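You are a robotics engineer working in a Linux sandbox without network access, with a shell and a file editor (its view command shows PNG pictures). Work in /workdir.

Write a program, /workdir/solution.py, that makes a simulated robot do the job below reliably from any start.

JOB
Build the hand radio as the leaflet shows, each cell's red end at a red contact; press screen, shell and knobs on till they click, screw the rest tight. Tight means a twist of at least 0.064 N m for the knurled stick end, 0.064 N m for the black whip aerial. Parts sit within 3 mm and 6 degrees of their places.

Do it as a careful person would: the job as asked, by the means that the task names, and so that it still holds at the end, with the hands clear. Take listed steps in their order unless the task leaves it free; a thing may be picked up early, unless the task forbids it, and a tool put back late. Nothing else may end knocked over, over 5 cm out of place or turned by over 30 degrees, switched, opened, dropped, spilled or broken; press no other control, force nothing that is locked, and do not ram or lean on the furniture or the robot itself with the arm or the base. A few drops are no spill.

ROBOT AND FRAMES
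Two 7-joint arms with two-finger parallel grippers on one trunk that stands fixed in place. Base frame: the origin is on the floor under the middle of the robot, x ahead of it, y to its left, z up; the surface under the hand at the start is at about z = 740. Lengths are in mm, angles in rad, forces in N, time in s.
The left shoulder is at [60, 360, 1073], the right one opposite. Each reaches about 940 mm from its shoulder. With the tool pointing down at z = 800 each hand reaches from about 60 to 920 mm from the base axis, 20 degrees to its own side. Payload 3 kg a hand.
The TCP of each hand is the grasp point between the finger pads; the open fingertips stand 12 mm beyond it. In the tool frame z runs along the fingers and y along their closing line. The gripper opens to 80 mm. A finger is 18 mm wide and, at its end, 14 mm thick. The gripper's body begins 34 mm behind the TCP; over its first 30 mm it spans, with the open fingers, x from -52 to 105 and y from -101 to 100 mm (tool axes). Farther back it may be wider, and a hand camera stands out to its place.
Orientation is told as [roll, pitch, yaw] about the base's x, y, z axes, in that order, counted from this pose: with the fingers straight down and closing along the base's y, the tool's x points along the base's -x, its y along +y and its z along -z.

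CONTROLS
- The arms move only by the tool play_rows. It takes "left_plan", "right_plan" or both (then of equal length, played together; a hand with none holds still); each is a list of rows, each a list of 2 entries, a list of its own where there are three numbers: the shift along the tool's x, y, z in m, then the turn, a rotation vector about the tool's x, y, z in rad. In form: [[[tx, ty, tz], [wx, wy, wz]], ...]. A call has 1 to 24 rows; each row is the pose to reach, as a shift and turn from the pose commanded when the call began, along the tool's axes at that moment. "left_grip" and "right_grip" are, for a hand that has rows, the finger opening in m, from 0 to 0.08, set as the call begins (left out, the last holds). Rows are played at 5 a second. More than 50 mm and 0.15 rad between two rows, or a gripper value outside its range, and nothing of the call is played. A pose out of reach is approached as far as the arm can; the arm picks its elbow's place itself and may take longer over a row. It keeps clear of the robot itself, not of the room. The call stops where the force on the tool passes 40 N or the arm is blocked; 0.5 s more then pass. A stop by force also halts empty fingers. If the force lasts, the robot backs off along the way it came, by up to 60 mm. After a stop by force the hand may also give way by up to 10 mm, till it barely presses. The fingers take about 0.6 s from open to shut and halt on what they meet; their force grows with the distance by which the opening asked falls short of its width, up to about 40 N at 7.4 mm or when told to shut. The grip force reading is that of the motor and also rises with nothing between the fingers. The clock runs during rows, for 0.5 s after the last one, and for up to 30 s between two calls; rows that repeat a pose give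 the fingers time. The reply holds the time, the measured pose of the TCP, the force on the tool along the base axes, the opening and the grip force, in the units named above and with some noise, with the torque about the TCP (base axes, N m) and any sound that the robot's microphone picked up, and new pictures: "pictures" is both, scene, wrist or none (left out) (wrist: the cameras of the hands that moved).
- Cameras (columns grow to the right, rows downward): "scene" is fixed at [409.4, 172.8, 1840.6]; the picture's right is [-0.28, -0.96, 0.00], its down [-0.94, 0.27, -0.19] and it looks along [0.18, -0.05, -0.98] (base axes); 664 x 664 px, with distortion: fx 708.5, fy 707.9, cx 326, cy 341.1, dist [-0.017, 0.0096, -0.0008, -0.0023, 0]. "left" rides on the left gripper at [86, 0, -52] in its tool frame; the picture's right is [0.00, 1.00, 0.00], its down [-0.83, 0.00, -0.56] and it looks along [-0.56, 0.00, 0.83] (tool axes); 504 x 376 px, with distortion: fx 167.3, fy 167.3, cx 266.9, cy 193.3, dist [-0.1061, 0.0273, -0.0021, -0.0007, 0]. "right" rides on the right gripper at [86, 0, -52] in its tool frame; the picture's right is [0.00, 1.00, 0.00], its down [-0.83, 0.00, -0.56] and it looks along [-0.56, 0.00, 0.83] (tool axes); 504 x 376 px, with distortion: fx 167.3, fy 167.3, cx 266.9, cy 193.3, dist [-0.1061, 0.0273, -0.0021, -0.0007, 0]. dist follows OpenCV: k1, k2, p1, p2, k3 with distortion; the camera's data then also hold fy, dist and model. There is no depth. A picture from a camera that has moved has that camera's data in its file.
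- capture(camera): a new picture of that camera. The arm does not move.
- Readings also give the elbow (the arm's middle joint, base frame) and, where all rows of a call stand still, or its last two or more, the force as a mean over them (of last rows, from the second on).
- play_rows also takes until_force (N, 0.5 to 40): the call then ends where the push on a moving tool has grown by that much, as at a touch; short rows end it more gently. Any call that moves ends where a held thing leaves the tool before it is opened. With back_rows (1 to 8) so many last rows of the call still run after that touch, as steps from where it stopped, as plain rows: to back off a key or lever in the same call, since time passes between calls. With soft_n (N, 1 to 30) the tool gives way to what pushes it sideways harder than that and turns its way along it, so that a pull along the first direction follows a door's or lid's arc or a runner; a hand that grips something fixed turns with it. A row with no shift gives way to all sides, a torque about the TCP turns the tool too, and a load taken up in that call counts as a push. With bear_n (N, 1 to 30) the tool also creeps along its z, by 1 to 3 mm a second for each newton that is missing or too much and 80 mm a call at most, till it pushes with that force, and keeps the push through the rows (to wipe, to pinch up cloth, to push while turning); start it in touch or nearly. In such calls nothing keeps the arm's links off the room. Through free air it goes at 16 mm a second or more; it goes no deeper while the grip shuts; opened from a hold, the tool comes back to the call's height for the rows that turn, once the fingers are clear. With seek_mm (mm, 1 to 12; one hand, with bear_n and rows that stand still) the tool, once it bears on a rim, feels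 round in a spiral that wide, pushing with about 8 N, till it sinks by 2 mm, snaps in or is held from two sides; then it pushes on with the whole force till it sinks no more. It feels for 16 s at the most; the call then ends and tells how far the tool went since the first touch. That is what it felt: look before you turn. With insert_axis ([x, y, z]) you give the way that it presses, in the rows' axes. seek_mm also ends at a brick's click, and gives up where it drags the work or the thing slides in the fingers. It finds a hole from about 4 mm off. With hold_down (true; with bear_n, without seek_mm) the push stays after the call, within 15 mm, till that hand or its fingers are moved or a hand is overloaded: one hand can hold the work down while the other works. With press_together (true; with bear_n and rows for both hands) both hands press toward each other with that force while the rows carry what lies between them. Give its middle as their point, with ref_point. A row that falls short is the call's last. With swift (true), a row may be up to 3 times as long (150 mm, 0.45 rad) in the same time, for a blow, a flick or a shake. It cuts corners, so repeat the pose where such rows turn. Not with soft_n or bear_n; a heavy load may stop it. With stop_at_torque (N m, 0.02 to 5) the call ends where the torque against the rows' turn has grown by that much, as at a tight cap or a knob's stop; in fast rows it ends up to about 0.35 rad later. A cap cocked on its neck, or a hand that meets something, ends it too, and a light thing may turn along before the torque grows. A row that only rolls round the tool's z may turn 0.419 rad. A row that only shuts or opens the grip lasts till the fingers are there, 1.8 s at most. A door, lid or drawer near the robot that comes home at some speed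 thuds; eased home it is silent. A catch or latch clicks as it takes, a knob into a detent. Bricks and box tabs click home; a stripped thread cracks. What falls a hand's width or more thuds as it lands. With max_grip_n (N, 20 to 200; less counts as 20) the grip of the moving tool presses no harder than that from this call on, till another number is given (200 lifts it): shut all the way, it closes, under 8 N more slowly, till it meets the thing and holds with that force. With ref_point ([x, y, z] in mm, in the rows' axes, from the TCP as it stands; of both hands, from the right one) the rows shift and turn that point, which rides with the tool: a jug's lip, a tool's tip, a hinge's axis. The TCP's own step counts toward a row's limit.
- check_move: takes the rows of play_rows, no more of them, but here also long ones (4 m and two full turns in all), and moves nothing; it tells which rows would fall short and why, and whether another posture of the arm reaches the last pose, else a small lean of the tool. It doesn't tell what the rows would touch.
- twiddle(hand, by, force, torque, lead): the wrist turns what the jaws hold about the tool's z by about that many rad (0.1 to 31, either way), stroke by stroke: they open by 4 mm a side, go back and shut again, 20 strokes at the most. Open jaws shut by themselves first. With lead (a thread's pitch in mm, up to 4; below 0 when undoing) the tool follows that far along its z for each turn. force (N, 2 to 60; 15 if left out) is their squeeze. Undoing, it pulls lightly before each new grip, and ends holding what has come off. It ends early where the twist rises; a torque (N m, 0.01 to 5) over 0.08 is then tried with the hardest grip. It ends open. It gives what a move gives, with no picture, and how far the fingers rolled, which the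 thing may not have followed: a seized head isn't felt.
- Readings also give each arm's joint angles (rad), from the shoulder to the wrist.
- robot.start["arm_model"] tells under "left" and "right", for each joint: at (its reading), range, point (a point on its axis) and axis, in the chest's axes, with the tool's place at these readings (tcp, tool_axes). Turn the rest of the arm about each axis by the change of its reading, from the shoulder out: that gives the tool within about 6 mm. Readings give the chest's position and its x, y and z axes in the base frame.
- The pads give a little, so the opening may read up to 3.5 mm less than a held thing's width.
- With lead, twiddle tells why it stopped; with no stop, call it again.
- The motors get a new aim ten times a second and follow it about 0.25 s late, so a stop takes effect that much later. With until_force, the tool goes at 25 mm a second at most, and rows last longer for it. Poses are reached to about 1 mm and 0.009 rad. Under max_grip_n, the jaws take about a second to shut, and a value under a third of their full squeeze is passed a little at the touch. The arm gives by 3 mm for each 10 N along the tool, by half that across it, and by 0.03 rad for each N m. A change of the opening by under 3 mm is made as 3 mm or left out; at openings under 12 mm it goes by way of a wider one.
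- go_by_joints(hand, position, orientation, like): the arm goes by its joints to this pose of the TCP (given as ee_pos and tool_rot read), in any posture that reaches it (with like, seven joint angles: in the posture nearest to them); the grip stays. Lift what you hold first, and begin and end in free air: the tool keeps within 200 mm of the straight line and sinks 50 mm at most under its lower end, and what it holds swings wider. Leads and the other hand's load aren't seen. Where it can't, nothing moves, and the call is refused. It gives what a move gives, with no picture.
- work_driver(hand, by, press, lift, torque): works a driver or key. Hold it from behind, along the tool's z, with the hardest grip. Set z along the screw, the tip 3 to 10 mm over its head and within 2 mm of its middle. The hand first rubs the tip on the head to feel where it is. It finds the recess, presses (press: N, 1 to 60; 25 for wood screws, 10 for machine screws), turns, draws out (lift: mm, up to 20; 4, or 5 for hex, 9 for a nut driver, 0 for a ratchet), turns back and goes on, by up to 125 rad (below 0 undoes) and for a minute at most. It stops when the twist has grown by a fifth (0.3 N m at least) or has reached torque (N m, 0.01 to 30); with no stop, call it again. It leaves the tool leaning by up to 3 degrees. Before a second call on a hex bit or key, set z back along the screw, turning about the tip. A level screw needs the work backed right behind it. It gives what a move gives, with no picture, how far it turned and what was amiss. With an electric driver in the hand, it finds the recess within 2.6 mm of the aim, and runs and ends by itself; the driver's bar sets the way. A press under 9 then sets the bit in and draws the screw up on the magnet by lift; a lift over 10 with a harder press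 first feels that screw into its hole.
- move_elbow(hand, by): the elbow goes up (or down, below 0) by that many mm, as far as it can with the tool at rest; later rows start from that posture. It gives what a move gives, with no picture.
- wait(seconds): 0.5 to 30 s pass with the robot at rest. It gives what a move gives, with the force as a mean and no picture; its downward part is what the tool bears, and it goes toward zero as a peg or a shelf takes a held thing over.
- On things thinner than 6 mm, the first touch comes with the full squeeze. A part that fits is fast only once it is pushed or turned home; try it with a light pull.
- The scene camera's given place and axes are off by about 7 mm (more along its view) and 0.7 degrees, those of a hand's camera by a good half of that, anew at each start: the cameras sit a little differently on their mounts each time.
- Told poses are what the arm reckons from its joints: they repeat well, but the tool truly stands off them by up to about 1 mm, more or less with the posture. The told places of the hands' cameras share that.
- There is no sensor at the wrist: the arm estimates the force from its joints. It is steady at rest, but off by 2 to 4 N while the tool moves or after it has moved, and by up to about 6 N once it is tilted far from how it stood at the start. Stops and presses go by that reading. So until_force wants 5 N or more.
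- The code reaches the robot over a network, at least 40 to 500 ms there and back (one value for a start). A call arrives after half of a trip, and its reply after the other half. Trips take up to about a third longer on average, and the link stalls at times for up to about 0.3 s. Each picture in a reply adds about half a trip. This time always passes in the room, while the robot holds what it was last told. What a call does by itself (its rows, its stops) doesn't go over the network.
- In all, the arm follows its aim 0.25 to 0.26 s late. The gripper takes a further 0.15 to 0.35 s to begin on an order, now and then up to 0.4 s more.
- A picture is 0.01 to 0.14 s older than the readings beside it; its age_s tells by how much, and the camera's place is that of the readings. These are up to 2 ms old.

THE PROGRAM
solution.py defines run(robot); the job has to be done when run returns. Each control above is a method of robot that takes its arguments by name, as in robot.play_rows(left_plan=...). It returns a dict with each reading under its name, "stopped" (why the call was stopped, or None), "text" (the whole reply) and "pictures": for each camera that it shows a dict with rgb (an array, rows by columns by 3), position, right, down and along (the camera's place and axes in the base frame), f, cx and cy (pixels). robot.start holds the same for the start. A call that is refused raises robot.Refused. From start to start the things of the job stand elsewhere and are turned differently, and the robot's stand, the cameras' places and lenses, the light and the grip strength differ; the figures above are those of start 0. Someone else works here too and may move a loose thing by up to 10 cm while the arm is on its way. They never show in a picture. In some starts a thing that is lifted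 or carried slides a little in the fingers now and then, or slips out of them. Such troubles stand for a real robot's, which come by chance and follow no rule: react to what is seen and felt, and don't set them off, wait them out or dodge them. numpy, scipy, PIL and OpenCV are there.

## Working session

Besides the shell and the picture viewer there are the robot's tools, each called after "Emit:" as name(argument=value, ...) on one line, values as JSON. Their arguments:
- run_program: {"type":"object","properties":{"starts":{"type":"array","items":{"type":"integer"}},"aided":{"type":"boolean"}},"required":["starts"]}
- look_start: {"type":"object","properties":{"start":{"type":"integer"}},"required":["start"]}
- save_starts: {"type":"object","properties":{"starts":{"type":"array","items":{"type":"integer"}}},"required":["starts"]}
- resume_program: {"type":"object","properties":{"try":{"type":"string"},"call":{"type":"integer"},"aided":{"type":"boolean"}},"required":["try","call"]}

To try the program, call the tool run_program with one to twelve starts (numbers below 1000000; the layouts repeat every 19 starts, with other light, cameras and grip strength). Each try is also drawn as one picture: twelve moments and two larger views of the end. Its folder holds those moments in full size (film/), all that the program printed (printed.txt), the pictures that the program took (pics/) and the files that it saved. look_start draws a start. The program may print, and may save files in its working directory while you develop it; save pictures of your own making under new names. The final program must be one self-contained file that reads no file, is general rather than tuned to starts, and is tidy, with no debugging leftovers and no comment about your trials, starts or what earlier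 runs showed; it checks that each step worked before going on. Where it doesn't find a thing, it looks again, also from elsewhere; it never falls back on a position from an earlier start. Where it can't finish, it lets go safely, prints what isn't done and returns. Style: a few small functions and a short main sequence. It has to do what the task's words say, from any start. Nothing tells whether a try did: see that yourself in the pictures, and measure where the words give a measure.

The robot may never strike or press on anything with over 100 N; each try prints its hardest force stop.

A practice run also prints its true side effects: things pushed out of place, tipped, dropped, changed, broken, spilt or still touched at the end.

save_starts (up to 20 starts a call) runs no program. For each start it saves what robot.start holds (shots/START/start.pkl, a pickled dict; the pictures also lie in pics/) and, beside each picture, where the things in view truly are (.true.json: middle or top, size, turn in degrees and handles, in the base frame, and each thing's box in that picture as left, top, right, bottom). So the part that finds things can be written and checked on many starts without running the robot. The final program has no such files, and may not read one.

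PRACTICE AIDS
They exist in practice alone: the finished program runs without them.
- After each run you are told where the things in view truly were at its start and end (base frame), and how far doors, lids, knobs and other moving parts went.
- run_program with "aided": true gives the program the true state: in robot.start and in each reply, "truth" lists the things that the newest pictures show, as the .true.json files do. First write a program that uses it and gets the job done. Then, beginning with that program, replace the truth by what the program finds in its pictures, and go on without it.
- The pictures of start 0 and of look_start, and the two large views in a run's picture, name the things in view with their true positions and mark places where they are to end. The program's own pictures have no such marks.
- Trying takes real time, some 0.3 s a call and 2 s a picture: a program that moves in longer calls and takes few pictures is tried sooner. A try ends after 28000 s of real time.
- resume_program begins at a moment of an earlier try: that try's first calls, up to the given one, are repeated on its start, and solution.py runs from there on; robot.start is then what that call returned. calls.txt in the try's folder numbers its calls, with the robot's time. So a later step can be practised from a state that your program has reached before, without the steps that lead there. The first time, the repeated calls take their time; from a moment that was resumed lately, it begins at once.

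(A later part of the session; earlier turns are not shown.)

```bash
cd /workdir; cat src/d_arm.py src/e_plan.py
```

```text
from c_see import *  # DEV


# ---------------------------------------------------------------- the arms

class Trouble(Exception):
    """A step did not go as planned."""


class Chain:
    """The joints of one arm."""

    def __init__(self, start, side):
        model = start["arm_model"][side]
        chest = pose(start["chest position"], np.transpose(start["chest axes"]))
        self.at = np.array(model["at"])
        self.low, self.high = np.transpose(model["range"])
        self.points = apply(chest, model["point"])
        self.axes = unit(np.array(model["axis"]) @ chest[:3, :3].T)
        self.tool = chest @ pose(model["tcp"], np.transpose(model["tool_axes"]))

    def forward(self, q):
        """For rows of joint angles: the tool's poses, and the points and directions of the axes."""
        T = np.tile(np.eye(4), (len(q), 1, 1))
        points, axes = np.empty((2, len(q), 7, 3))
        for k, (point, axis) in enumerate(zip(self.points, self.axes)):
            points[:, k], axes[:, k] = T[:, :3, :3] @ point + T[:, :3, 3], T[:, :3, :3] @ axis
            K, a = cross(np.eye(3), axis), (q[:, k] - self.at[k])[:, None, None]
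            step = np.tile(np.eye(4), (len(q), 1, 1))
            step[:, :3, :3] += np.sin(a) * K + (1 - np.cos(a)) * (K @ K)
            step[:, :3, 3] = point - step[:, :3, :3] @ point
            T = T @ step
        return T @ self.tool, points, axes

    def solve(self, goals, seeds=None):
        """For each pose the joint angles, with the elbow up, and how awkward they are (inf: out of reach)."""
        goals = np.reshape(goals, (-1, 4, 4))
        low, high = self.low + .12, self.high - .12
        low[3] = .62
        if seeds is None:
            way = goals[:, :2, 3] - self.points[0, :2]
            seeds = np.tile([0, .5, 0, 1.8, 0, .8, 0], (len(goals), 1))
            seeds[:, 0] = np.arctan2(way[:, 1], way[:, 0]) * self.axes[0, 2]
            tools, _, axes = self.forward(seeds)
            rest = goals[:, :3, :3] @ tools[:, :3, :3].transpose(0, 2, 1)
            quat = Rotation.from_matrix(rest).as_quat()
            spin = 2 * np.arctan2(np.sum(quat[:, :3] * axes[:, 6], 1), quat[:, 3])
            first = (low[6] + high[6]) / 2 - np.pi
            seeds[:, 6] = (spin - first) % (2 * np.pi) + first
        q = np.clip(np.broadcast_to(seeds, (len(goals), 7)), low, high)
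        for k in range(26):
            tools, points, axes = self.forward(q)
            miss = np.c_[(goals[:, :3, 3] - tools[:, :3, 3]) / 300, Rotation.from_matrix(
                goals[:, :3, :3] @ tools[:, :3, :3].transpose(0, 2, 1)).as_rotvec()]
            J = np.concatenate([cross(axes, tools[:, None, :3, 3] - points) / 300, axes], 2).transpose(0, 2, 1)
            free = np.where((q <= low) | (q >= high), .02, 1.) if k % 3 else np.ones_like(q)
            pull = -q * [0, 0, .5, 0, .05, 0, 0] * (k < 16) * free
            JW = J * free[:, None]
            gain = np.linalg.solve(JW @ J.transpose(0, 2, 1) + (.02 if k < 6 else 2e-4) * np.eye(6),
                                   miss[..., None] - J @ pull[..., None])
            step = pull + (JW.transpose(0, 2, 1) @ gain)[..., 0]
            q = np.clip(q + step / np.maximum(1, np.abs(step).max(1) / .5)[:, None], low, high)
        cramp = np.maximum(0, .3 - np.minimum(q - low, high - q)).sum(1) * 3 + .3 * np.abs(q[:, 2])
        cramp += 3 * np.maximum(0, .4 - q[:, 5])
        return q, np.where(norm(miss) < .003, cramp, np.inf)


def hand_clearance(bench, tool, cloud, opening, stroke=0., shifts=np.zeros((1, 3)), most=30.):
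    """How far the hand, at each of the shifts along its axes, stays from the bench and the cloud."""
    middles, halves = hand_boxes(opening, stroke)
    corners = (middles[:, None] + halves[:, None] * BOX_POINTS).reshape(-1, 3)
    gaps = bench.room(apply(tool, corners + shifts[:, None])).min(1)
    cloud = apply(inv(tool), cloud[norm(cloud - tool[:3, 3]) < 220])
    for middle, half in zip(middles, halves):
        near = cloud[np.all((cloud > middle - half + shifts.min(0) - most)
                            & (cloud < middle + half + shifts.max(0) + most), 1)]
        gaps = np.minimum(gaps, (np.abs(near - middle - shifts[:, None]) - half).max(2).min(1, initial=most))
    return gaps


def shaded(body, eye, points):
    """Whether an arm, given by points along its middle, stands between each point and the eye."""
    rays, body = unit(points - eye)[..., None, :], body - eye
    return np.any((norm(cross(rays, body)) < 72) & (np.sum(rays * body, -1) > 0), -1)


class Arm:
    """One arm with its hand and camera."""

    def __init__(self, robot, side, bench):
        self.robot, self.side, self.bench = robot, side, bench
        self.chain = Chain(robot.start, side)
        self.other = self.gains = self.held = self.hold = self.width = self.first_seen = None
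        self.bias, self.clicked = np.eye(4), False
        self.read(robot.start)
        self.aim, self.posture = self.tool, self.joints
        self.mount = inv(self.tool) @ camera_pose(robot.start["pictures"][side])
        self.home, self.parked = self.tool, self.body(self.joints)

    def read(self, reply):
        turn = Rotation.from_euler("xyz", reply[self.side + "_tool_rot"]).as_matrix()
        self.tool = inv(self.bias) @ pose(reply[self.side + "_ee_pos"], turn) @ DOWN
        self.joints, self.clock = np.array(reply[self.side + "_joint angles"]), reply["clock"]
        self.opening = reply[self.side + "_gripper_width"]
        self.force = np.array(reply[self.side + "_contact_force"])
        self.clicked |= any(word in str(reply.get("heard")) for word in ("snap", "click"))
        note("HEARD", reply.get("heard")) if reply.get("heard") else 0  # DEV
        if self.held:
            self.held.T = self.tool @ self.hold
            if "left the tool" in str(reply["stopped"]) or self.opening < min(self.width - 4, 8):
                part, self.held, self.aim = self.held, None, self.tool
                self.bench.lose(part)
                raise Trouble(f"the {part.kind.name} slipped out of the fingers")
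        return reply

    def play(self, poses, grip=None, **options):
        """Plays one call of rows through the given poses."""
        steps = [inv(self.aim) @ T for T in poses]
        options[self.side + "_plan"] = [[(T[:3, 3] / 1000).tolist(), rotvec(T).tolist()] for T in steps]
        if grip is not None:
            options[self.side + "_grip"] = float(np.clip(grip, 0, 80)) / 1000
        reply = self.read(self.robot.play_rows(**options))
        self.aim = self.tool if reply["stopped"] or "bear_n" in options or not self.is_at(poses[-1]) else poses[-1]
        return reply

    def follow(self, stops, step=48., **options):
        """Moves the tool straight from pose to pose."""
        rows = []
        for a, b in zip([self.aim] + stops, stops):
            way = np.r_[b[:3, 3] - a[:3, 3], rotvec(b @ inv(a))]
            n = int(max(norm(way[:3]) / step, norm(way[3:]) / .145)) + 1
            rows += [nudged(a, way * k / n) for k in range(1, n + 1)]
        for k in range(0, len(rows), 24):
            reply = self.play(rows[k:k + 24], **options)
            if self.aim is self.tool:
                break
        return reply

    def line(self, goal, step=25., **options):
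        return self.follow([goal], step, **options)

    def look(self, **options):
        picture = self.play([self.aim], pictures="wrist", **options)["pictures"][self.side]
        self.gains = white_balance(picture["rgb"]) if self.gains is None else self.gains
        picture = dict(picture, rgb=picture["rgb"] * (1 if self.gains is None else self.gains))
        return View(picture, self.tool @ self.mount, self.tool, self.opening)

    def jump(self, goal, joints):
        """Takes a posture by the joints, if the arm agrees to it."""
        told = self.bias @ goal @ DOWN
        with contextlib.suppress(self.robot.Refused):
            reply = self.read(self.robot.go_by_joints(
                hand=self.side, position=told[:3, 3].tolist(), like=joints.tolist(),
                orientation=Rotation.from_matrix(told[:3, :3]).as_euler("xyz").tolist()))
            self.aim = self.tool if reply["stopped"] else goal

    def relax(self):
        """Commands the pose that the tool has, so that it pushes no more."""
        self.jump(self.tool, self.joints)

    def body(self, joints):
        """Points along the middle of the upper arm, the forearm and the hand."""
        (tool,), (points,), _ = self.chain.forward(joints[None])
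        hand = apply(tool, [-207 * Z, -140 * Z, (0, 45, -70), (0, -45, -70), (50, 0, -50)])
        return np.r_[spread(points[1], points[3], 60), spread(points[3], points[4], 60), points[4:5], hand]

    def clearance(self, tool, cloud, joints):
        """How far the forearm and the wrist stay from the bench, the cloud and the other arm."""
        points = self.chain.forward(joints[None])[1][0]
        links = np.r_[spread(points[3], points[4], 60), points[4:5], apply(tool, [-207 * Z, -150 * Z])]
        return min(self.bench.room(links).min(), norm(links[:, None] - cloud[::8]).min(),
                   norm(links[:, None] - self.other.parked).min() - 85) - 68

    def choose_home(self, eye):
        """Picks a place to wait at, on the arm's own side, where it hides little of the bench from an eye."""
        points, bench = self.bench.table(40)[0].reshape(-1, 3), self.bench
        weights = np.exp(-norm(apply(inv(bench.tray), points) / [250, 400, np.inf]) ** 2)
        homes = [pose((x, y * np.sign(self.chain.points[0, 1]), bench.tray[2, 3] + z)) @ DOWN
                 for x in (250, 370, 500) for y in (300, 380, 460) for z in (250, 400, 550)]
        options = [(np.average(shaded(self.body(q), eye, points), weights=weights) + .1 * cramp
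                    + norm(np.abs(T[:3, 3]) - (330, 480, 1000)) / 6000, T, q)
                   for T, q, cramp in zip(homes, *self.chain.solve(homes))
                   if hand_clearance(bench, T, np.empty((0, 3)), 80) > 10]
        _, self.home, joints = min(options, key=lambda option: option[0])
        self.parked = self.body(joints)

    def margins(self, path, cloud):
        """How far the arm, the hand and its load stay from all else, for rows of joint angles."""
        tree, gaps = cKDTree(cloud), []
        for q, tool in zip(path, self.chain.forward(path)[0]):
            gap = min(self.clearance(tool, cloud, q), hand_clearance(self.bench, tool, cloud, self.opening)[0])
            if self.held:
                dots = self.held.kind.shape.dots
                load = apply(tool @ self.hold, dots[::len(dots) // 200 + 1])
                gap = min(gap, self.bench.room(load).min(), tree.query(load, distance_upper_bound=40)[0].min() - 3)
            gaps.append(gap)
        return np.array(gaps)

    def route(self, goal, joints):
        """The room to spare on a way to a goal, and its poses; it leads higher where the direct way is tight."""
        cloud, best, start = self.bench.cloud(self.held), None, self.joints
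        if np.abs(start - self.posture)[:6].max() > .7:
            start = self.chain.solve(self.tool, self.posture)[0][0]
        for rise, back in ((0, 0), (85, 0), (110, 0), (140, 0), (140, 30), (190, 90), (240, 180)):
            stops = [start]
            for T, q in ((self.tool, start), (goal, joints)) if rise else ():
                via = nudged(T, np.r_[-back * unit(T[:3, 3] - self.chain.points[0])[:2],
                                      max(0, self.bench.tray[2, 3] + rise - T[2, 3]), 0, 0, 0])
                stops.append(self.chain.solve(via, q)[0][0] if norm(via[:3, 3] - T[:3, 3]) > 1 else q)
            path = np.vstack([np.linspace(a, b, 40) for a, b in zip(stops, stops[1:] + [joints])])
            tools = self.chain.forward(path)[0]
            turns = Rotation.from_matrix(tools[:, :3, :3])
            rows = np.r_[0, np.cumsum(np.maximum(norm(np.diff(tools[:, :3, 3], axis=0)) / 42,
                                                 (turns[1:] * turns[:-1].inv()).magnitude() / .13))]
            path = np.transpose([np.interp(np.linspace(0, rows[-1], 3 * int(rows[-1]) + 7), rows, q) for q in path.T])
            gaps = self.margins(path, cloud)
            spare = np.min(gaps - np.minimum(18, np.linspace(gaps[0], gaps[-1], len(gaps)) - 3))
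            if best is None or spare > best[0] + 2:
                best = spare, path
            if spare > 0:
                break
        note("route", rise, best[0], len(best[1]) // 3) if best[0] < 0 else 0  # DEV
        return best[0], [*self.chain.forward(best[1][2:-1:3])[0], goal]

    def approach(self, goal, joints, least=-9):
        """Goes toward a pose, unless the way is too tight; gives whether the tool got there."""
        spare, poses = self.route(goal, joints)
        if spare > least:
            self.follow(poses)
            self.posture = joints
            note("posture", self.side, self.joints - joints) if np.abs(self.joints - joints).max() > .5 else 0  # DEV
        return self.is_at(goal)

    def travel(self, goal, joints=None):
        """Goes to a pose through free air, if need be by way of the waiting place."""
        self.other.park()
        joints = self.chain.solve(goal)[0][0] if joints is None else joints
        if not self.approach(goal, joints):
            note("DETOUR", self.side, self.tool[:3, 3], goal[:3, 3])  # DEV
            self.park()
            if not self.approach(goal, joints):
                raise Trouble(f"the {self.side} arm did not get to where it was sent")

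    def is_at(self, goal):
        return norm(self.tool[:3, 3] - goal[:3, 3]) < 4 and norm(rotvec(goal @ inv(self.tool))) < .03

    def park(self):
        """Goes to the waiting place and takes the usual posture there."""
        if not self.is_at(self.home):
            joints = self.chain.solve(self.home)[0][0]
            if not self.approach(self.home, joints, -np.inf):
                self.line(pose(Z * max(0, self.bench.tray[2, 3] + 200 - self.aim[2, 3])) @ self.aim)
            self.jump(self.home, joints)
from d_arm import *  # DEV


# ---------------------------------------------------------------- planning

HOVER = 45
SPINS = np.arange(12) * np.pi / 6


def viewpoint(arm, target, radius, seen=(), like=None, near=95., but=None, along=None, firm=.35):
    """A pose like a given one from which the hand's camera sees a ball whole, from a new side or along a line."""
    like = arm.tool if like is None else like
    heading, options = np.arctan2(-like[1, 0], -like[0, 0]), []
    for spin, tilt in itertools.product(heading + SPINS, (0, .3, .55)):
        turn = turned(Z * spin) @ turned(-Y * tilt) @ DOWN
        cost = norm(rotvec(turn @ inv(like))) * firm
        for ahead, aside, far in itertools.product((.1, .32, .55), (-.7, -.35, 0, .35, .7), (1, 1.3, 1.7, 2.3)):
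            if abs(ahead - .32) + radius / (near * far) < .52 or (ahead == .32 and not aside):
                ray = turn[:3, :3] @ unit(np.array([-np.tan(ahead), aside, 1]))
                gain = min([1., *(np.arccos(min(1, ray @ r)) for r in seen)]) if along is None else 2 * ray @ along
                options.append((cost - 2 * gain + far + 4 * max(0, ray[2] + .66) + .1 * abs(aside),
                                target - near * far * ray - turn[:3, :3] @ arm.mount[:3, 3], turn))
    options.sort(key=lambda option: option[0])
    cloud, others = arm.bench.cloud(), arm.bench.cloud(but)
    others = others[(norm(others - target) < 130) & (norm(others - target) > radius)]
    for k in range(0, len(options), 120):
        poses = [pose(at, turn[:3, :3]) for _, at, turn in options[k:k + 120]]
        for T, q, cramp in zip(poses, *arm.chain.solve(poses)):
            if cramp < 1 and min(arm.clearance(T, cloud, q), hand_clearance(arm.bench, T, cloud, arm.opening)) > 16:
                sight = spread(target, apply(T, arm.mount[:3, 3]), 6)
                if but is None or k > 300 or norm(sight[:, None] - others).min(initial=99) > 7:
                    return T, q
    raise Trouble("there is no place to look from")


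class Grip:
    """A way to lay the fingers on a part: their axes in its frame, and the shifts that the TCP may take."""

    def __init__(self, part, solid, closing, pitch):
        low, high = solid.low, solid.high
        middle = (low.mean(0) + high.mean(0)) / 2
        along = turned(closing * pitch)[:3, :3] @ unit(cross(closing, cross(closing, part.T[2, :3])))
        self.part, self.solid, self.width = part, solid, np.ptp(np.r_[low, high] @ closing)
        self.frame = pose(middle, np.transpose([cross(closing, along), closing, along]))
        self.pick = part.T @ self.frame
        self.shifts = None

    def prepare(self, bench, cloud):
        """Weighs the shifts by how well the pads hold there and how clear the hand stays."""
        solid, closing = self.solid, self.frame[:3, 1]
        flat = not solid.is_round or abs(closing[2]) > .5
        patch = spread(solid.low.mean(0), solid.high.mean(0), 1)
        if flat:
            patch = np.array([p[:3] for p in solid.skin(1.4) if p[3:] @ closing > .99])
        patch = apply(inv(self.frame), patch)
        shifts = np.array([(x, 0, z) for x in np.arange(-22, 23, 1.) for z in np.arange(-26, 12, 1.)])
        shifts = shifts[(shifts[:, 0] % 2 == 0) | (self.width < 13)]
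        on = patch - shifts[:, None]
        touch = np.clip(np.minimum(9 - np.abs(on[..., 0]), np.minimum(12 - on[..., 2], on[..., 2] + 9)) / 3, 0, 1)
        share = touch.sum(1) / (65 if flat else 12)
        shifts, touch, share = (a[share > .3] for a in (shifts, touch, share))
        self.centres = apply(self.frame, touch @ patch / touch.sum(1)[:, None])
        off_middle = np.abs(touch @ patch[:, 0] / touch.sum(1) - shifts[:, 0])
        self.costs, self.shifts = 2 * np.maximum(0, 1 - share) + .4 / (1 + share) + .02 * off_middle, shifts
        own = apply(inv(self.frame), self.part.kind.shape.dots)
        own = own[(np.abs(own[:, 1]) > self.width / 2 + 1) | (own[:, 2] < shifts[:, 2].min() - 9)]
        self.weigh(hand_clearance(bench, self.pick, apply(self.pick, own), self.width + 2, 10, shifts, 3), 1, 1.5)
        if len(self.shifts):
            self.weigh(hand_clearance(bench, self.pick, cloud, self.width, 6, self.shifts, 3), .8, 2.5)

    def weigh(self, gaps, least, ample):
        self.costs = self.costs + .25 * np.maximum(0, ample - gaps)
        self.shifts, self.costs, self.centres = (a[gaps > least] for a in (self.shifts, self.costs, self.centres))

    def best_hold(self, goal, bench, cloud):
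        """The cost, and the part's pose in the hand, of the best shift for setting it down at a goal."""
        if self.shifts is None:
            self.prepare(bench, cloud)
        if not len(self.shifts):
            return np.inf, None
        gaps = hand_clearance(bench, goal @ self.frame, cloud, self.width, 4, self.shifts, 2)
        lever = norm(((self.centres - self.part.kind.shape.middle) @ goal[:3, :3].T)[:, :2])
        costs = np.where(gaps > .3, self.costs + lever / 25 + .3 * np.maximum(0, 1.5 - gaps), np.inf)
        return costs.min(), inv(self.frame @ pose(self.shifts[costs.argmin()]))


def grips(part, solid):
    """The grips that come at a solid of a part from above, with the fingers closing about level."""
    T, closings = part.T, [X, Y, -X, -Y]
    if solid.is_round:
        level = unit(cross(T[2, :3], Z)) if lean(T) > .02 else X
        closings = [level, -level] if lean(T) > .2 else [turned(Z * spin)[:3, :3] @ level for spin in SPINS]
    pitches = np.arange(-10, 11) * np.pi / 36 if lean(T) > .5 else np.arange(-4, 5) * np.pi / 18
    found = [Grip(part, solid, c, pitch) for c in closings + [Z, -Z] if abs(T[2, :3] @ c) < .42
             for pitch in pitches + upright_pitch(T, c, lean(T) < .5)]
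    return [grip for grip in found if grip.pick[2, 2] < -.6 and grip.width < 70]


def upright_pitch(T, closing, wanted):
    """The pitch at which a grip runs along the axis of a part that leans."""
    return wanted * np.arcsin(cross(unit(cross(closing, cross(closing, T[2, :3]))), -Z * np.sign(T[2, 2])) @ closing)


class Carry:
    """A plan: which arm takes a part how, and where to."""

    def __init__(self, cost, arm, grip, hold, goal):
        self.cost, self.arm, self.hold, self.goal = cost, arm, hold, goal
        self.part, self.width = grip.part, grip.width


def plan_carry(part, handle, goals_for, arms):
    """The cheapest way to carry a part to one of the goals, with costs, that each grip has; None if none."""
    bench, options, plans = arms[0].bench, [], []
    cloud = bench.cloud(part)
    candidates = [(grip, goals) for grip in grips(part, handle) for goals in [goals_for(grip)] if goals]
    for arm in arms if candidates else ():
        cramps = reach_costs(arm, [grip.pick for grip, _ in candidates], cloud)
        options += [(cost + cramp + .6 * lean(grip.pick) + .08 * np.arccos(np.clip(
            grip.pick[:3, 1] @ (goal @ grip.frame)[:3, 1], -1, 1)), arm, grip, goal)
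            for (grip, goals), cramp in zip(candidates, cramps) if cramp < np.inf for cost, goal in goals]
    options.sort(key=lambda option: option[0])
    while options and (not plans or options[0][0] < min(plan.cost for plan in plans) - .4) and len(plans) < 30:
        options = [option for option in options if option[2].shifts is None or len(option[2].shifts)]
        batch, options = options[:60], options[60:]
        for arm in arms:
            mine = [option for option in batch if option[1] is arm]
            for (cost, _, grip, goal), cramp in zip(mine, reach_costs(arm, [o[3] @ o[2].frame for o in mine], cloud)):
                if cost + cramp < min([np.inf] + [plan.cost - .1 for plan in plans]):
                    extra, hold = grip.best_hold(goal, bench, cloud)
                    plans += [Carry(cost + cramp + extra, arm, grip, hold, goal)] * int(extra < np.inf)
    return min(plans, key=lambda plan: plan.cost, default=None)


def reach_costs(arm, tools, cloud):
    """How awkward it is for an arm to come down to each pose; inf where it cannot."""
    if not tools:
        return []
    joints, low = arm.chain.solve([pose(Z * 8) @ T for T in tools])
    high = arm.chain.solve([pose(Z * (HOVER + 12)) @ T for T in tools], joints)[1]
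    return [cost if cost < 2 and arm.clearance(T, cloud, q) > 5 else np.inf
            for T, q, cost in zip(tools, joints, np.maximum(low, high))]


def seat_goals(kind, seat, most_lean):
    """For each grip, the ways to end in a seat with the hand nearly upright."""
    def goals(grip):
        ends = [seat @ twin for twin in kind.twins[::1 + (kind.fold == ROUND)]] if lean(seat) < 1 else [seat]
        if lean(seat) > 1 and kind.fold == ROUND:
            roll = np.arctan2(*-seat[2, 1::-1]) - np.arctan2(*grip.frame[1::-1, 2])
            ends = [seat @ turned(Z * roll)] * int(kind is not CELL or abs(grip.frame[2, 1]) < .5)
        return [(3 * lean(end @ grip.frame), end) for end in ends if (end @ grip.frame)[2, 2] < -np.cos(most_lean)]
    return goals


def rest_goals(kind, up, spot, bench, askew):
    """For each grip, the ways to set the part down at a spot, with `up` on top or at most `askew` off it."""
    def goals(grip):
        found, wanted = [], up @ grip.frame[:3, :3]
        for off, drop in itertools.product((0, .09, -.09, .17, -.17, .26, -.26), (.3, 3) if askew else (.3,)):
            tilt = np.arctan2(wanted[0], -wanted[2]) + off
            if abs(off) <= askew and abs(wanted[1]) < .1 and abs(tilt) < .93:
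                T = turned(Y * tilt) @ DOWN @ inv(grip.frame)
                T = pose(spot - apply(T, kind.shape.middle)) @ T
                T = pose(Z * (drop - bench.hover(kind.shape, T))) @ T
                found += [(4 * abs(off) + .1 * drop + .6 * abs(tilt), pose(spot, Z * spin) @ pose(-spot) @ T)
                          for spin in SPINS]
        return found
    return goals


def free_spots(bench, part):
    """A few clear and level places for setting a part down, the best first."""
    x, y = np.meshgrid(np.arange(-300., 100, 12), np.arange(-420., 420, 12))
    points = apply(bench.tray, np.c_[x.ravel(), y.ravel(), 0 * x.ravel()])
    points[:, 2] = bench.ground(points)
    radius = part.kind.shape.size / 2
    room = cKDTree(bench.cloud(part)[:, :2]).query(points[:, :2])[0] - radius
    level = bench.ground(points, radius + 12) == bench.ground(points, -radius - 12)
    costs = np.where(level & (room > 28), norm(points[:, :2] - [480, 0]) / 120 - np.minimum(room, 75) / 40, np.inf)
    spots = []
    while len(spots) < 3 and costs.min() < np.inf:
        spots.append(points[costs.argmin()])
        costs[norm(points - spots[-1]) < 60] = np.inf
    return spots


def on_ground(kind, T, spot, bench):
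    """The pose in which a part, turned about as T is, rests level at a spot."""
    T = levelled(kind, T)[0]
    T = pose(spot - apply(T, kind.shape.middle)) @ T
    return pose(-Z * bench.hover(kind.shape, T)) @ T


def plan_seat(part, goal, arms):
    """A plan to take a part straight to its seat."""
    most_lean = .02 if part.kind in (KNOB, *SCREWED) else .2
    return plan_carry(part, part.kind.handles[0], seat_goals(part.kind, goal, most_lean), arms)


def plan_upright(part, handle, arms):
    """A plan to set a part down nearer to the robot and the right way up; one that is upside down, on its side."""
    bench, up = arms[0].bench, part.T[2, :3]
    wanted = [unit(up * [1, 1, 0] + 1e-3 * X)] if part.kind is CELL else [Z] if up[2] > -.5 else [X, Y, -X, -Y]
    for top, spot in itertools.product(wanted, free_spots(bench, part)):
        plan = plan_carry(part, handle, rest_goals(part.kind, top, spot, bench, .27 * (top @ up < .8)), arms)
        if plan:
            return plan


def plan_shift(part, handle, arms):
    """A plan to set a part down as it lies, at a place and so turned that it can be righted from there."""
    bench, now, fallback = arms[0].bench, part.T, None
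    for spot in free_spots(bench, part):
        rests = [on_ground(part.kind, turned(Z * spin) @ now, spot, bench) for spin in SPINS]
        for rest in sorted(rests, key=lambda T: T[0, 2]):
            plan = plan_carry(part, handle, seat_goals(part.kind, pose(.3 * Z) @ rest, .9), arms)
            part.T, fallback = rest, fallback or plan
            handy = plan and plan_upright(part, part.kind.handles[0], arms)
            part.T = now
            if handy:
                return plan
    return fallback


def plan_rest(part, arms):
    """A plan to set a part down somewhere else, if it can be, in a better way."""
    plans = (planner(part, handle, arms) for handle in part.kind.handles for planner in (plan_upright, plan_shift))
    return next(filter(None, plans), None)
```

```bash
cd /workdir; cat src/c_see.py
```

```text
from b_kit import *  # DEV


# ---------------------------------------------------------------- pictures

DOWN = np.diag([-1., 1, -1, 1])
BOX_POINTS = np.array([p for p in itertools.product((-1, 1), (-1, 0, 1), (-1, 1))])


def hand_boxes(opening, stroke=0.):
    """Middles and half sizes of the hand's boxes in the tool's frame; first the fingers, which open by a stroke."""
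    a, b = opening / 2, (opening + stroke) / 2
    boxes = np.array([(-9, 9, a, b + 14, -9, 12), (-9, 9, -b - 14, -a, -9, 12),
                      (-11, 11, a + 3, b + 26, -34, -9), (-11, 11, -b - 26, -a - 3, -34, -9),
                      (-32, 32, -101, 101, -100, -34), (-52, 52, -101, 101, -160, -43),
                      (72, 96, -16, 16, -70, -47), (50, 112, -16, 16, -110, -64)], float)
    return (boxes[:, ::2] + boxes[:, 1::2]) / 2, (boxes[:, 1::2] - boxes[:, ::2]) / 2


def camera_pose(picture):
    axes = np.transpose([picture["right"], picture["down"], picture["along"]])
    return pose(picture["position"], Rotation.from_matrix(axes).as_matrix())


def white_balance(rgb):
    """The gains that give the mat in a picture its usual blue; None if too little of it shows."""
    mat = rgb[(rgb[..., 2] > 1.4 * rgb[..., 0] + 5) & (rgb[..., 1] > 45)]
    if len(mat) > 5000:
        return np.divide((.68, 1, 1.38), np.median(mat / mat[:, 1:2], 0))


def lookup(image, pixels):
    """The image's values at any array of pixel positions."""
    flat = pixels.reshape(-1, 2).astype(np.float32)
    rows = np.pad(flat, ((0, 256 - len(flat) % 256), (0, 0))).reshape(-1, 256, 2)
    values = cv2.remap(image, rows, None, cv2.INTER_LINEAR).reshape(-1, *image.shape[2:])
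    return values[:len(flat)].reshape(pixels.shape[:-1] + image.shape[2:])


# Ranges of log(red / green), log(blue / green) and log(brightness).
COLOURS = {
    "teal": (-2, -.55, -.2, .1, 0, 9), "red": (.6, 3, -.33, .3, 0, 9), "orange": (.4, 1.3, -1.3, -.38, 0, 9),
    "green": (-1.2, -.33, -.9, -.25, 0, 9), "blue": (-1, -.1, .45, 2, 0, 9), "brass": (.12, .5, -2, -.6, 0, 9),
    "mint": (-.26, .02, -.42, -.08, 3.9, 9), "white": (-.09, .09, -.11, .07, 4.9, 9),
    "black": (-.4, .3, -.4, .35, 0, 3.8), "steel": (-.4, .25, -.45, .3, 3.8, 9), "khaki": (0, .3, -.7, -.15, 3.6, 9),
    "silver": (-.3, .13, -.17, .25, 3.8, 9)}


class View:
    """A picture, with the pose of its camera and of the hand that carries it."""

    def __init__(self, picture, camera, tool=None, opening=80.):
        self.picture, self.camera, self.tool = picture, camera, tool
        self.image = cv2.GaussianBlur(picture["rgb"].astype(np.float32), (0, 0), .6)
        self.maps = {}
        self.free = np.zeros(self.image.shape[:2], np.uint8)
        self.free[3:-3 if tool is None else 318, 3:-3] = 1
        if tool is not None:
            for middle, half in list(zip(*hand_boxes(opening)))[:4]:
                self.cover(self.free, apply(tool, middle + half * BOX_POINTS))

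    @property
    def eye(self):
        return self.camera[:3, 3]

    def project(self, points):
        c, p = (points - self.eye) @ self.camera[:3, :3], self.picture
        x, y = (np.clip(c[..., k] / np.maximum(c[..., 2], 1e-3), -3, 3) for k in (0, 1))
        k1, k2, p1, p2, k3 = p["dist"]
        r = x * x + y * y
        g = 1 + r * (k1 + r * (k2 + r * k3))
        return np.stack([p["f"] * (x * g + 2 * p1 * x * y + p2 * (r + 2 * x * x)) + p["cx"],
                         p["fy"] * (y * g + p1 * (r + 2 * y * y) + 2 * p2 * x * y) + p["cy"]], -1)

    def cover(self, mask, points):
        """Clears from a mask the pixels of the convex thing that these points span, and a rim around."""
        points = points[(points - self.eye) @ self.camera[:3, 2] > .4 * norm(points - self.eye)]
        if len(points):
            hull = cv2.convexHull(np.rint(self.project(points)).astype(np.int32))
            cv2.polylines(cv2.fillConvexPoly(mask, hull, 0), [hull], True, 0, 4)

    def shows(self, points):
        return lookup(self.free, self.project(points)) > 0

    def colours(self, points):
        return lookup(self.image, self.project(points))

    def likeness(self, colour):
        """For each pixel, 0 to 255: how well it fits the colour's name."""
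        if colour not in self.maps:
            r, g, b = cv2.split(cv2.log(self.image + 10))
            low, high = np.reshape(COLOURS[colour], (3, 2)).T.tolist()
            miss = sum(np.square((v - v.clip(lo, hi)) / soft)
                       for v, lo, hi, soft in zip((r - g, b - g, (r + g + b) / 3), low, high, (.08, .08, .25)))
            self.maps[colour] = (255 / (1 + miss) ** 2).astype(np.uint8)
        return self.maps[colour]

    def contrast(self):
        """For each pixel: how strong an edge runs through it, and twice the angle of the slope."""
        gx, gy = (cv2.Sobel(self.image, -1, k, 1 - k, scale=1 / 8) for k in (1, 0))
        xx, xy, yy = (cv2.transform(a * b, np.ones((1, 3))) for a, b in ((gx, gx), (gx, gy), (gy, gy)))
        grey = cv2.transform(self.image, np.ones((1, 3)) / 3)
        return np.sqrt((xx + yy) / (grey + 10)) / 1.2, np.arctan2(2 * xy, xx - yy)

    def slopes(self):
        """For each of eight directions and each pixel, 0 to 255: how clearly an edge runs across it there."""
        if "slopes" not in self.maps:
            contrast, angle = self.contrast()
            clear = np.clip(contrast * 1.6 - .3, 0, 1) * (contrast > .7 * cv2.dilate(contrast, None)) * self.free
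            self.maps["slopes"] = np.array([cv2.blur(cv2.dilate(
                (255 * clear * np.clip(2.2 * np.cos(angle - k * np.pi / 4) - 1.05, 0, 1)).astype(np.uint8),
                None), (3, 3)) for k in range(8)])
        return self.maps["slopes"]

    def edges(self, points, across, colours, reach):
        """Seeks an edge near each point: how far it lies across (px), the mm per pixel, and how clear it is."""
        pixels = self.project(points)
        along = unit(self.project(points + .3 * cross(unit(points - self.eye), across)) - pixels)
        way = (self.project(points + .3 * across) - pixels) / .3
        way -= along * np.sum(way * along, 1)[:, None]
        k = np.arange(-int(2 * reach) - 2, int(2 * reach) + 3) / 2
        line = pixels[:, None] + k[:, None] * unit(way)[:, None]
        profile = sum(lookup(self.image, line + s * along[:, None]) for s in (-1, 0, 1)) / 3
        step = profile[:, 2:] - profile[:, :-2]
        step = np.where(colours[:, None] == "mark", np.maximum(0, -step.sum(2)) / 1.7, norm(step))
        a, b, c = step[:, :-2], step[:, 1:-1], step[:, 2:]
        contrast = b / (np.sqrt(profile[:, 2:-2].mean(2) + 10) * 1.2) * ((b >= a) & (b > c))
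        hue = np.ones_like(contrast)
        for colour in set(colours) & set(COLOURS) - {"silver"}:
            inside = (line[:, 2:-2] - 1.8 * unit(way)[:, None])[colours == colour]
            hue[colours == colour] = .3 + .7 * lookup(self.likeness(colour), inside) / 255
        merit = np.minimum(contrast, 1 + .2 * contrast) * hue * np.exp(-(k[2:-2] / reach) ** 2)
        i = np.arange(len(b)), merit.argmax(1)
        offset = k[2:-2][i[1]] + np.clip(.25 * (a - c)[i] / np.minimum((a - 2 * b + c)[i], -1e-6), -.25, .25)
        return offset, 1 / (norm(way) + 1e-6), np.clip(contrast[i] * 1.6 - .3, 0, 1) * hue[i]


# ---------------------------------------------------------------- fitting shapes to pictures

ANY_WAY = np.array([20, 20, 20, .5, .5, .5])
ON_LEVEL = np.array([20, 20, .15, 1e-5, 1e-5, .5])


def unhidden(view, points, others):
    """Which points the view shows with none of the other things, given as shape and pose, before them."""
    seen = view.shows(points)
    for shape, T in others:
        seen &= ~shape.hides(apply(inv(T), points), apply(inv(T), view.eye))
    return seen


def sightings(view, shape, T, reach, others=()):
    """The shape's edges as found in a view: points, directions across (px per mm), offsets (px), weights."""
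    points, across, colours = shape.outline(T, view.eye)
    seen = unhidden(view, points, others)
    offset, scale, weight = view.edges(points[seen], across[seen], colours[seen], reach)
    return points[seen], across[seen] / scale[:, None], offset, weight


def robust_step(J, offset, weight, width, give, strayed):
    """The step that explains most offsets; `give` is how far each unknown may stray from its first guess."""
    step = np.zeros(J.shape[1])
    for _ in range(4):
        w = weight / (1 + ((offset - J @ step) / width) ** 2) ** 2
        step = np.linalg.solve((J.T * w) @ J + np.diag(give ** -2.), (J.T * w) @ offset - strayed / give ** 2)
    return step


def fit(shape, T, views, give=ANY_WAY, reaches=(3, 2, 2, 1.5, 1.2, 1.2), others=()):
    """The pose near T at which the shape's edges lie on those in the views, and the share that does."""
    strayed, pivot = np.zeros(6), shape.middle
    for reach in reaches:
        found = [sightings(view, shape, T, reach, others) for view in views]
        points, across, offset, weight = map(np.concatenate, zip(*found))
        J = np.c_[across, cross(points - apply(T, pivot), across)]
        step = robust_step(J, offset, weight, reach * .7, give, strayed)
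        strayed += step
        T = nudged(T @ pose(pivot), step) @ pose(-pivot)
    return T, np.sum(weight * np.exp(-((offset - J @ step) / .8) ** 2)) / (len(weight) + 5)


def plan_view(view, T, half, gap):
    """The colours of the plane z = 0 of T as seen from above, and where the view shows it."""
    x, y = np.meshgrid(*(np.arange(-h, h + gap / 2, gap) for h in half), indexing="ij")
    points = apply(T, np.stack([x, y, 0 * x], -1))
    return view.colours(points), view.shows(points)


def find_mat(views, height):
    """A first guess at the tray's frame, from the blue mat on the table; None if no mat shows."""
    level, best = pose((600, 0, height - TABLE_Z)), (1500, None)
    for turn in np.arange(-.5, .51, .025):
        frame, votes = level @ turned(Z * turn), 0
        for view in views:
            rgb, seen = plan_view(view, frame, (400, 700), 5)
            blueness = np.log((rgb[..., 2] + 5) / (rgb[..., 0] + 5))
            votes = votes + seen * ((blueness > .25) - 1. * (blueness < -.15))
        sums = cv2.boxFilter(np.clip(votes, -1, 1), -1, (157, 57), normalize=False)
        i, j = np.unravel_index(sums.argmax(), sums.shape)
        if sums.max() > best[0]:
            best = sums.max(), frame @ pose((i * 5 - 400, j * 5 - 700, 0))
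    return best[1]


def spot_marks(view, tray):
    """How well, and how far shifted in the tray's plane, a view shows the white marks of the tray."""
    x, y = np.meshgrid(np.arange(-58., 59), np.arange(-86., 87), indexing="ij")
    marks = np.any([s.holds(np.stack([x, y, 0 * x + 10], -1), .3) for s in BRACKETS], 0)
    rgb, seen = plan_view(view, tray @ pose(Z * 9.5), (88, 116), 1)
    grey = np.log(rgb.min(2) + 10)
    grey = np.clip(grey - cv2.GaussianBlur(grey, (0, 0), 4), -.4, .4) * seen
    likeness = cv2.matchTemplate(grey, cv2.GaussianBlur(marks.astype(np.float32), (0, 0), 1), cv2.TM_CCOEFF_NORMED)
    return likeness.max(), np.subtract(np.unravel_index(likeness.argmax(), likeness.shape), 30)


def calibrate(views, tray, distant):
    """From views of the empty tray: its pose, the camera's true mount on the hand, and the share of edges met."""
    mount, trials = inv(views[0].tool) @ views[0].camera, []
    for rise, turn in itertools.product((-8, -4, 0, 4, 8), (-.03, 0, .03)):
        guess = tray @ pose(Z * rise, Z * turn)
        likeness, shifts = zip(*(spot_marks(view, guess) for view in views))
        trials.append((sum(likeness), guess, rise, shifts))
    _, guess, rise, shifts = max(trials, key=lambda trial: trial[0])
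    rows = [np.c_[-guess[:3, :3].T @ view.camera[:3, :3], np.eye(3)[:, :2]] for view in views]
    step = robust_step(np.vstack(rows), np.c_[shifts, [rise] * len(views)].ravel(), 1, 10,
                       np.array([5, 5, 5, 50, 50.]), 0)
    tray, mount, strayed = guess @ pose((*step[3:], -rise)), mount @ pose(step[:3]), np.zeros(12)
    give = np.array([20, 20, 2, 1e-5, 1e-5, .1, 8, 8, 8, .02, .02, .02])
    for reach in (3, 3, 2.5, 2, 2, 2, 1.5, 1.2, 1.2):
        rows = []
        for view in views + [view for view in distant if reach < 3 and norm(view.eye - tray[:3, 3]) < 330]:
            view.camera = view.tool @ mount
            points, across, offset, weight = sightings(view, MARKS, tray, reach)
            R = view.camera[:3, :3]
            rows.append(np.c_[across, cross(points - tray[:3, 3], across),
                              -across @ R, -cross(points - view.eye, across) @ R, offset, weight])
        J, offset, weight = np.split(np.vstack(rows), [12, 13], 1)
        step = robust_step(J, offset[:, 0], weight[:, 0], reach * .7, give, strayed)
        strayed += step
        tray, mount = nudged(tray, step[:6]), mount @ pose(step[6:9], step[9:])
    return tray, mount, np.mean(weight * np.exp(-(offset / .8) ** 2))


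# ---------------------------------------------------------------- finding parts

def facing(shape, T, view):
    """The surface points of known colour that face a view, and their colours."""
    skin, eye = shape.skin, apply(inv(T), view.eye)
    seen = (np.sum(unit(eye - skin[:, :3]) * skin[:, 3:], 1) > .2) & np.isin(shape.colours, list(COLOURS))
    seen[seen] = ~shape.hides(skin[seen, :3], eye)
    return apply(T, skin[seen, :3]), shape.colours[seen]


def hue_share(shape, T, views, others=()):
    """How much of the shape's surface shows the right colour; each of its colours has a say."""
    shares = {}
    for view in views:
        points, colours = facing(shape, T, view)
        seen = unhidden(view, points, others)
        for colour in set(colours[seen]):
            pixels = view.project(points[seen & (colours == colour)])
            shares.setdefault(colour, []).extend(lookup(view.likeness(colour), pixels) / 255)
    if not shares:
        return 0
    return np.exp(np.average([np.log(np.mean(share) + .01) for share in shares.values()],
                             weights=[len(share) ** .5 for share in shares.values()]))


def shift_scores(shape, T, views, shifts):
    """How well each of the shifts lays the shape on the edges and colours in the views."""
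    edge, hue = 0, 0
    for view in views:
        height, width = view.free.shape
        middle = apply(T, shape.middle)
        slide = np.rint(view.project(middle + shifts) - view.project(middle)).astype(int) @ [1, width]
        points, across, _ = (rows[::len(rows) // 50 + 1] for rows in shape.outline(T, view.eye))
        skin, colours = (rows[::len(rows) // 25 + 1] for rows in facing(shape, T, view))
        pixels = view.project(np.r_[points, points + cross(unit(points - view.eye), across), skin])
        index, n = np.rint(pixels).astype(int).clip(0, [width - 1, height - 1]) @ [1, width], len(points)
        du, dv = (pixels[n:2 * n] - pixels[:n]).T
        layer = np.rint(np.arctan2(du, -dv) * 8 / np.pi).astype(int) % 8
        edge += view.slopes().take((index[:n] + layer * height * width)[:, None] + slide, mode="clip").sum(0) / (n + 1)
        hue += sum(view.likeness(colour).take(index[2 * n:][colours == colour, None] + slide, mode="clip").sum(0)
                   for colour in set(colours)) / (len(colours) + 1)
    return edge * (hue / len(views) + 60) / len(views) / 255 / 315


def best_shift(shape, T, views, shifts):
    scores = shift_scores(shape, T, views, shifts)
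    return scores.max(), pose(shifts[scores.argmax()]) @ T


def postures(kind, spot, bench):
    """Every way in which a part may rest at a spot: level, or leaning on the edge of the mat."""
    local, leans = apply(inv(bench.tray), spot), [np.eye(4)]
    outside = np.abs(local[:2]) - MAT.low[0, :2]
    for k in (0, 1):
        if abs(outside[k]) < kind.shape.size / 2 + 8 and outside[1 - k] < 15:
            axis = cross(Z, bench.tray[:3, k]) * np.sign(local[k])
            leans += [turned(axis * angle) for angle in (.17, .34, .6) if np.sin(angle) * kind.shape.size < 19]
    count = 36 if kind.shape.size > 40 else 24
    for rest, lean in itertools.product(kind.rests, leans):
        for k in range(-(-count // kind.fold) if abs(rest[2, 2]) > .99 else count):
            yield pose(spot) @ lean @ turned(Z * 2 * np.pi * k / count) @ rest @ pose(-kind.shape.middle)


def levelled(kind, T):
    """The nearest pose in which the part would rest on level ground, and by how much that turns it."""
    up = max((rest[2, :3] @ twin[:3, :3] for rest in kind.rests for twin in kind.twins), key=lambda u: u @ T[2, :3])
    if kind.fold == ROUND and abs(up[2]) < .1:
        up = unit(T[2, :3] * [1, 1, 0])
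    turn = rotvec(swing(T[:3, :3] @ up, Z))
    return nudged(T @ pose(kind.shape.middle), np.r_[0, 0, 0, turn]) @ pose(-kind.shape.middle), norm(turn)


def judge(kind, T, views, bench, but=None):
    """Fits a resting part from a first guess, level if it can be. Small parts score less, as they fit by chance."""
    shape, middle = kind.shape, apply(T, kind.shape.middle)
    others, perch = bench.neighbours(middle, but), bench.perch(middle, shape.size / 2)
    free, share = fit(shape, T, views, others=others)
    fits = [(free, share, .85)] * int(perch > 0 or levelled(kind, free)[1] * shape.size > 3)
    for guess in T, free:
        level, turn = levelled(kind, guess)
        if turn < .15 or turn * shape.size <= 3:
            drop = min((bench.hover(shape, level) - lift for lift in kind.lifts), key=abs)
            fits.append((*fit(shape, pose(-Z * drop) @ level, views, ON_LEVEL, others=others), 1))
    T, share, trust = max(fits, key=lambda f: f[1] * f[2])
    height = bench.hover(shape, T)
    afloat = min(abs(height - lift) for lift in (*kind.lifts, np.clip(height, 0, perch)))
    share *= trust * (.25 + .75 * hue_share(shape, T, views, others)) / (1 + (afloat / 5) ** 2)
    return Part(kind, T, share * min(1, shape.size / 40) ** .2)


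def disc(radius, count=8):
    steps = np.linspace(-radius, radius, 2 * count + 1)
    return np.array([(x, y, 0) for x in steps for y in steps if np.hypot(x, y) < radius * 1.05])


def resting_guesses(kind, spot, views, bench):
    """Scores and poses for a part that rests on the mat or the table near a spot."""
    grid = disc(9 + kind.shape.size / 8)
    for T, lift in itertools.product(postures(kind, spot, bench), kind.lifts):
        yield best_shift(kind.shape, T, views, grid + np.outer(lift - bench.hover(kind.shape, T, grid), Z))


def tumbled_guesses(kind, spot, views, bench):
    """Scores and poses for a part that lies any way near a spot, also on top of the radio."""
    perch = bench.perch(spot, kind.shape.size / 2 + 8)
    grid = np.vstack([disc(11 + kind.shape.size / 8) + Z * z for z in np.arange(-6, 7, 2) * min(1, .15 + perch)])
    for tilt in np.linspace(0, np.pi, 13):
        rolls = max(1, round(24 * np.sin(tilt) / kind.fold))
        for roll, spin in itertools.product(np.arange(rolls) / rolls / kind.fold, np.arange(24) / 24):
            T = pose(spot, Z * spin * 2 * np.pi) @ turned(Y * tilt) @ turned(Z * roll * 2 * np.pi)
            T = T @ pose(-kind.shape.middle)
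            for lift in np.arange(6 * (perch > 0), perch + 7, 14) - bench.hover(kind.shape, T):
                yield best_shift(kind.shape, pose(Z * lift) @ T, views, grid)


def match(kind, spot, views, bench, but=None, guess=resting_guesses):
    """The best fit of a kind of part near a spot, apart from the known parts."""
    spot = np.r_[spot[:2], bench.ground(spot) + 10]
    around = spot + Z * bench.perch(spot, 12) + BOX_POINTS * [kind.shape.size / 3, kind.shape.size / 3, 6]
    views = [view for view in views if unhidden(view, around, bench.neighbours(spot, but)).mean() > .6]
    views = sorted(views, key=lambda view: norm(view.eye - spot))[:3]
    guesses, picked = sorted(guess(kind, spot, views, bench) if views else (), key=lambda g: -g[0]), []
    known = [part for part in bench.parts if part is not but and norm(part.middle - spot) < 130]
    for score, T in guesses:
        if (len(picked) < (6 if guess is resting_guesses else 20) and score > .7 * guesses[0][0]
                and all(kind.apart(T, P) > 3 for P in picked) and not any(map(Part(kind, T, 0).overlaps, known))):
            picked.append(T)
    parts = [judge(kind, T, views, bench, but) for T in picked]
    return max(parts, key=lambda part: part.score, default=Part(kind, pose(spot), 0))


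def aligned(view, bench):
    """A distant view with its camera's pose corrected, so that it shows the parts where they are known to be."""
    turns = disc(.04, 26) @ view.camera[:3, :3].T
    scores = sum(shift_scores(part.kind.shape, part.T, [view], cross(part.middle - view.eye, turns))
                 * part.kind.shape.size ** .5 * view.shows(part.middle) for part in bench.parts)
    view = View(view.picture, nudged(view.camera, np.r_[0, 0, 0, turns[np.argmax(scores)]]))
    for reach in (5, 5, 4, 3, 2, 2):
        found = [sightings(view, part.kind.shape, part.T, reach) for part in bench.parts]
        points, across, offset, weight = map(np.concatenate, zip(*found))
        J = -np.c_[across, cross(points - view.eye, across)]
        view.camera = nudged(view.camera, robust_step(J, offset, weight, reach * .7, np.repeat([3, .005], 3), 0))
    note("scene", np.max(scores), np.median(scores), np.mean(weight * np.exp(-offset ** 2)))  # DEV
    return view


def changes(before, after):
    """For each pixel, 0 to 1: how plainly two views from one camera differ."""
    a, b = (cv2.log(view.image + 20) for view in (before, after))
    b -= np.median(b - a, (0, 1))
    change = sum(np.maximum(0, np.maximum(p - cv2.dilate(q, None), cv2.erode(q, None) - p)) for p, q in ((a, b), (b, a)))
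    return np.clip(norm(change) / .3 - .17, 0, 1) * after.free


def changed_spots(change, view, bench):
    """The places on the bench that have changed most, the plainest first."""
    points, shown = bench.table(3)
    evidence, spots = cv2.GaussianBlur(lookup(change, view.project(points)) * shown, (0, 0), 3), []
    while len(spots) < 7 and evidence.max() > .04:
        near = norm((points - points.reshape(-1, 3)[evidence.argmax()])[..., :2]) < 42
        spots.append(np.average(points[near], 0, evidence[near]))
        note("change", spots[-1], evidence.max())  # DEV
        evidence[near | (norm(points - spots[-1]) < 50)] = 0
    return spots


class Survey:
    """Where on the table some views show things that are not known yet."""

    def __init__(self, views, bench):
        (self.points, self.open), self.layers = bench.table(4), []
        border = np.vstack([spread(a, b, 20) for a, b in zip(MAT.low, np.roll(MAT.low, -1, 0))])
        border = apply(bench.tray, border[:, None] + [0, 0, 4.5] + BOX_POINTS * [2, 2, 4.5])
        for view in views:
            distance, free = norm(self.points - view.eye), view.free.copy()
            near, busy = distance < 420, 255 * np.clip(view.contrast()[0] - 1, 0, 1)
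            for a, b in zip(border, np.roll(border, -1, 0)):
                view.cover(free, np.r_[a, b])
            self.layers.append((view, free, busy, near, view.project(self.points[near]), (200 / distance[near]) ** 2))
        for shape, T in bench.things():
            self.explain(shape, T)

    def explain(self, shape, T):
        """Leaves a known thing out from now on."""
        for points in [np.r_[s.low, s.high] for s in shape.solids] if shape is HOLDERS else [shape.dots]:
            for view, free, *_ in self.layers:
                view.cover(free, apply(T, points))

    def spot(self, kind, tried):
        """The likeliest place for a kind of part, away from those tried; None if there is none."""
        sums, weights = np.zeros(self.open.shape), np.full(self.open.shape, .6)
        for view, free, busy, near, pixels, weight in self.layers:
            image = cv2.dilate(busy * free, None, iterations=2)
            if kind.telltale:
                image = np.minimum(view.likeness(kind.telltale) * free, image if kind.telltale in ("white", "black") else 255)
            image = cv2.GaussianBlur(image, (0, 0), 3)
            weight = weight * (lookup(free, pixels) > 0)
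            sums[near] += weight * np.log1p(lookup(image, pixels) / 20)
            weights[near] += weight
        evidence = cv2.GaussianBlur(np.expm1(sums / weights) * self.open, (0, 0), kind.shape.size / 18)
        for spot in tried:
            evidence[norm(self.points - spot) < 12 + kind.shape.size / 4] = 0
        if evidence.max() > (.5 if kind.telltale else 1.5):
            return self.points.reshape(-1, 3)[evidence.argmax()]


def find_leaflet(views, bench):
    """The pose at which the leaflet's lower edges best part the paper from the wood around it."""
    edge = LEAFLET.edge[(LEAFLET.edge[:, 0] < 0) & (LEAFLET.edge[:, 2] < 130), :3]
    inward = unit(np.clip(edge, (-1, -209, 1), (-1, 209, 297)) - edge)
    steps = itertools.product(range(-15, 16, 3), range(-81, 82, 3), [0], [0], [0], np.arange(-5, 6) * .014)
    poses, scores = np.array([nudged(bench.leaflet, np.array(step)) for step in steps]), 0
    inside, outside = ((edge + gap * inward) @ poses[:, :3, :3].transpose(0, 2, 1) + poses[:, None, :3, 3]
                       for gap in (3, -3))
    for view in views:
        blueness = np.log((view.image[..., 2] + 5) / (view.image[..., 0] + 5)).clip(-.5, 0)
        a, b = (lookup(blueness, view.project(points)) for points in (inside, outside))
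        scores += np.sum((a - b).clip(-.15, .15) * view.shows(inside) * view.shows(outside), 1)
    return fit(LEAFLET, poses[scores.argmax()], views, ON_LEVEL, (1.5, 1.2, 1.2))[0]


def drift(view, anchors, others):
    """By how much a view shows things, given as shape and pose, shifted from where they are known to be."""
    shift = np.zeros(3)
    for reach in (2.5, 2, 1.5, 1.2):
        moved = [(shape, pose(shift) @ T) for shape, T in anchors]
        found = [sightings(view, shape, T, reach, others + moved[:k] + moved[k + 1:])
                 for k, (shape, T) in enumerate(moved)]
        _, across, offset, weight = map(np.concatenate, zip(*found))
        shift += robust_step(across, offset, weight, reach * .7, np.array([2, 2, .15]), shift)
    return shift, np.sum(weight * np.exp(-(offset / .8) ** 2)) / (len(weight) + 5)
```

```bash
cd /workdir; grep CHECKPOINT runs/015_start141/trace.txt | tail -5; cat tr.sh; nproc; df -h /workdir | tail -1; du -sh runs; free -g
```

```text
#571 CHECKPOINT donestick end wall 2281.2 cpu 130.8
#610 CHECKPOINT hoverstick end wall 2429.0 cpu 138.0
#625 CHECKPOINT donestick end wall 2848.1 cpu 138.5
#639 CHECKPOINT hoveraerial wall 2893.7 cpu 142.2
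#651 CHECKPOINT doneaerial wall 3139.5 cpu 142.5
#!/bin/bash
# usage: tr.sh run [from [to]]
grep -E "^#" runs/$1/trace.txt | grep -vE "CHECKPOINT| tune | posture | at grip |HEARD" | awk -v a=${2:-0} -v b=${3:-99999} '{n=substr($1,2)+0; if(n>=a&&n<=b)print}' | sed -E 's/ +/ /g; s/\[ /[/g; s/ \]/]/g; s/the force on the tool changed by as much as w/force/; s/[0-9.]+e-0[5-9]/0/g; s/ \[\]$//; s/it sank and bears again, or is held from two /sank/; s/the twist at the wrist rose to the torque ask/TORQUE/' | cut -c1-190
2
/dev/vda        252G  5.5G   76G   7% /
2.5G	runs
               total        used        free      shared  buff/cache   available
Mem:               3           0           3           0           0           3
Swap:              0           0           0
```

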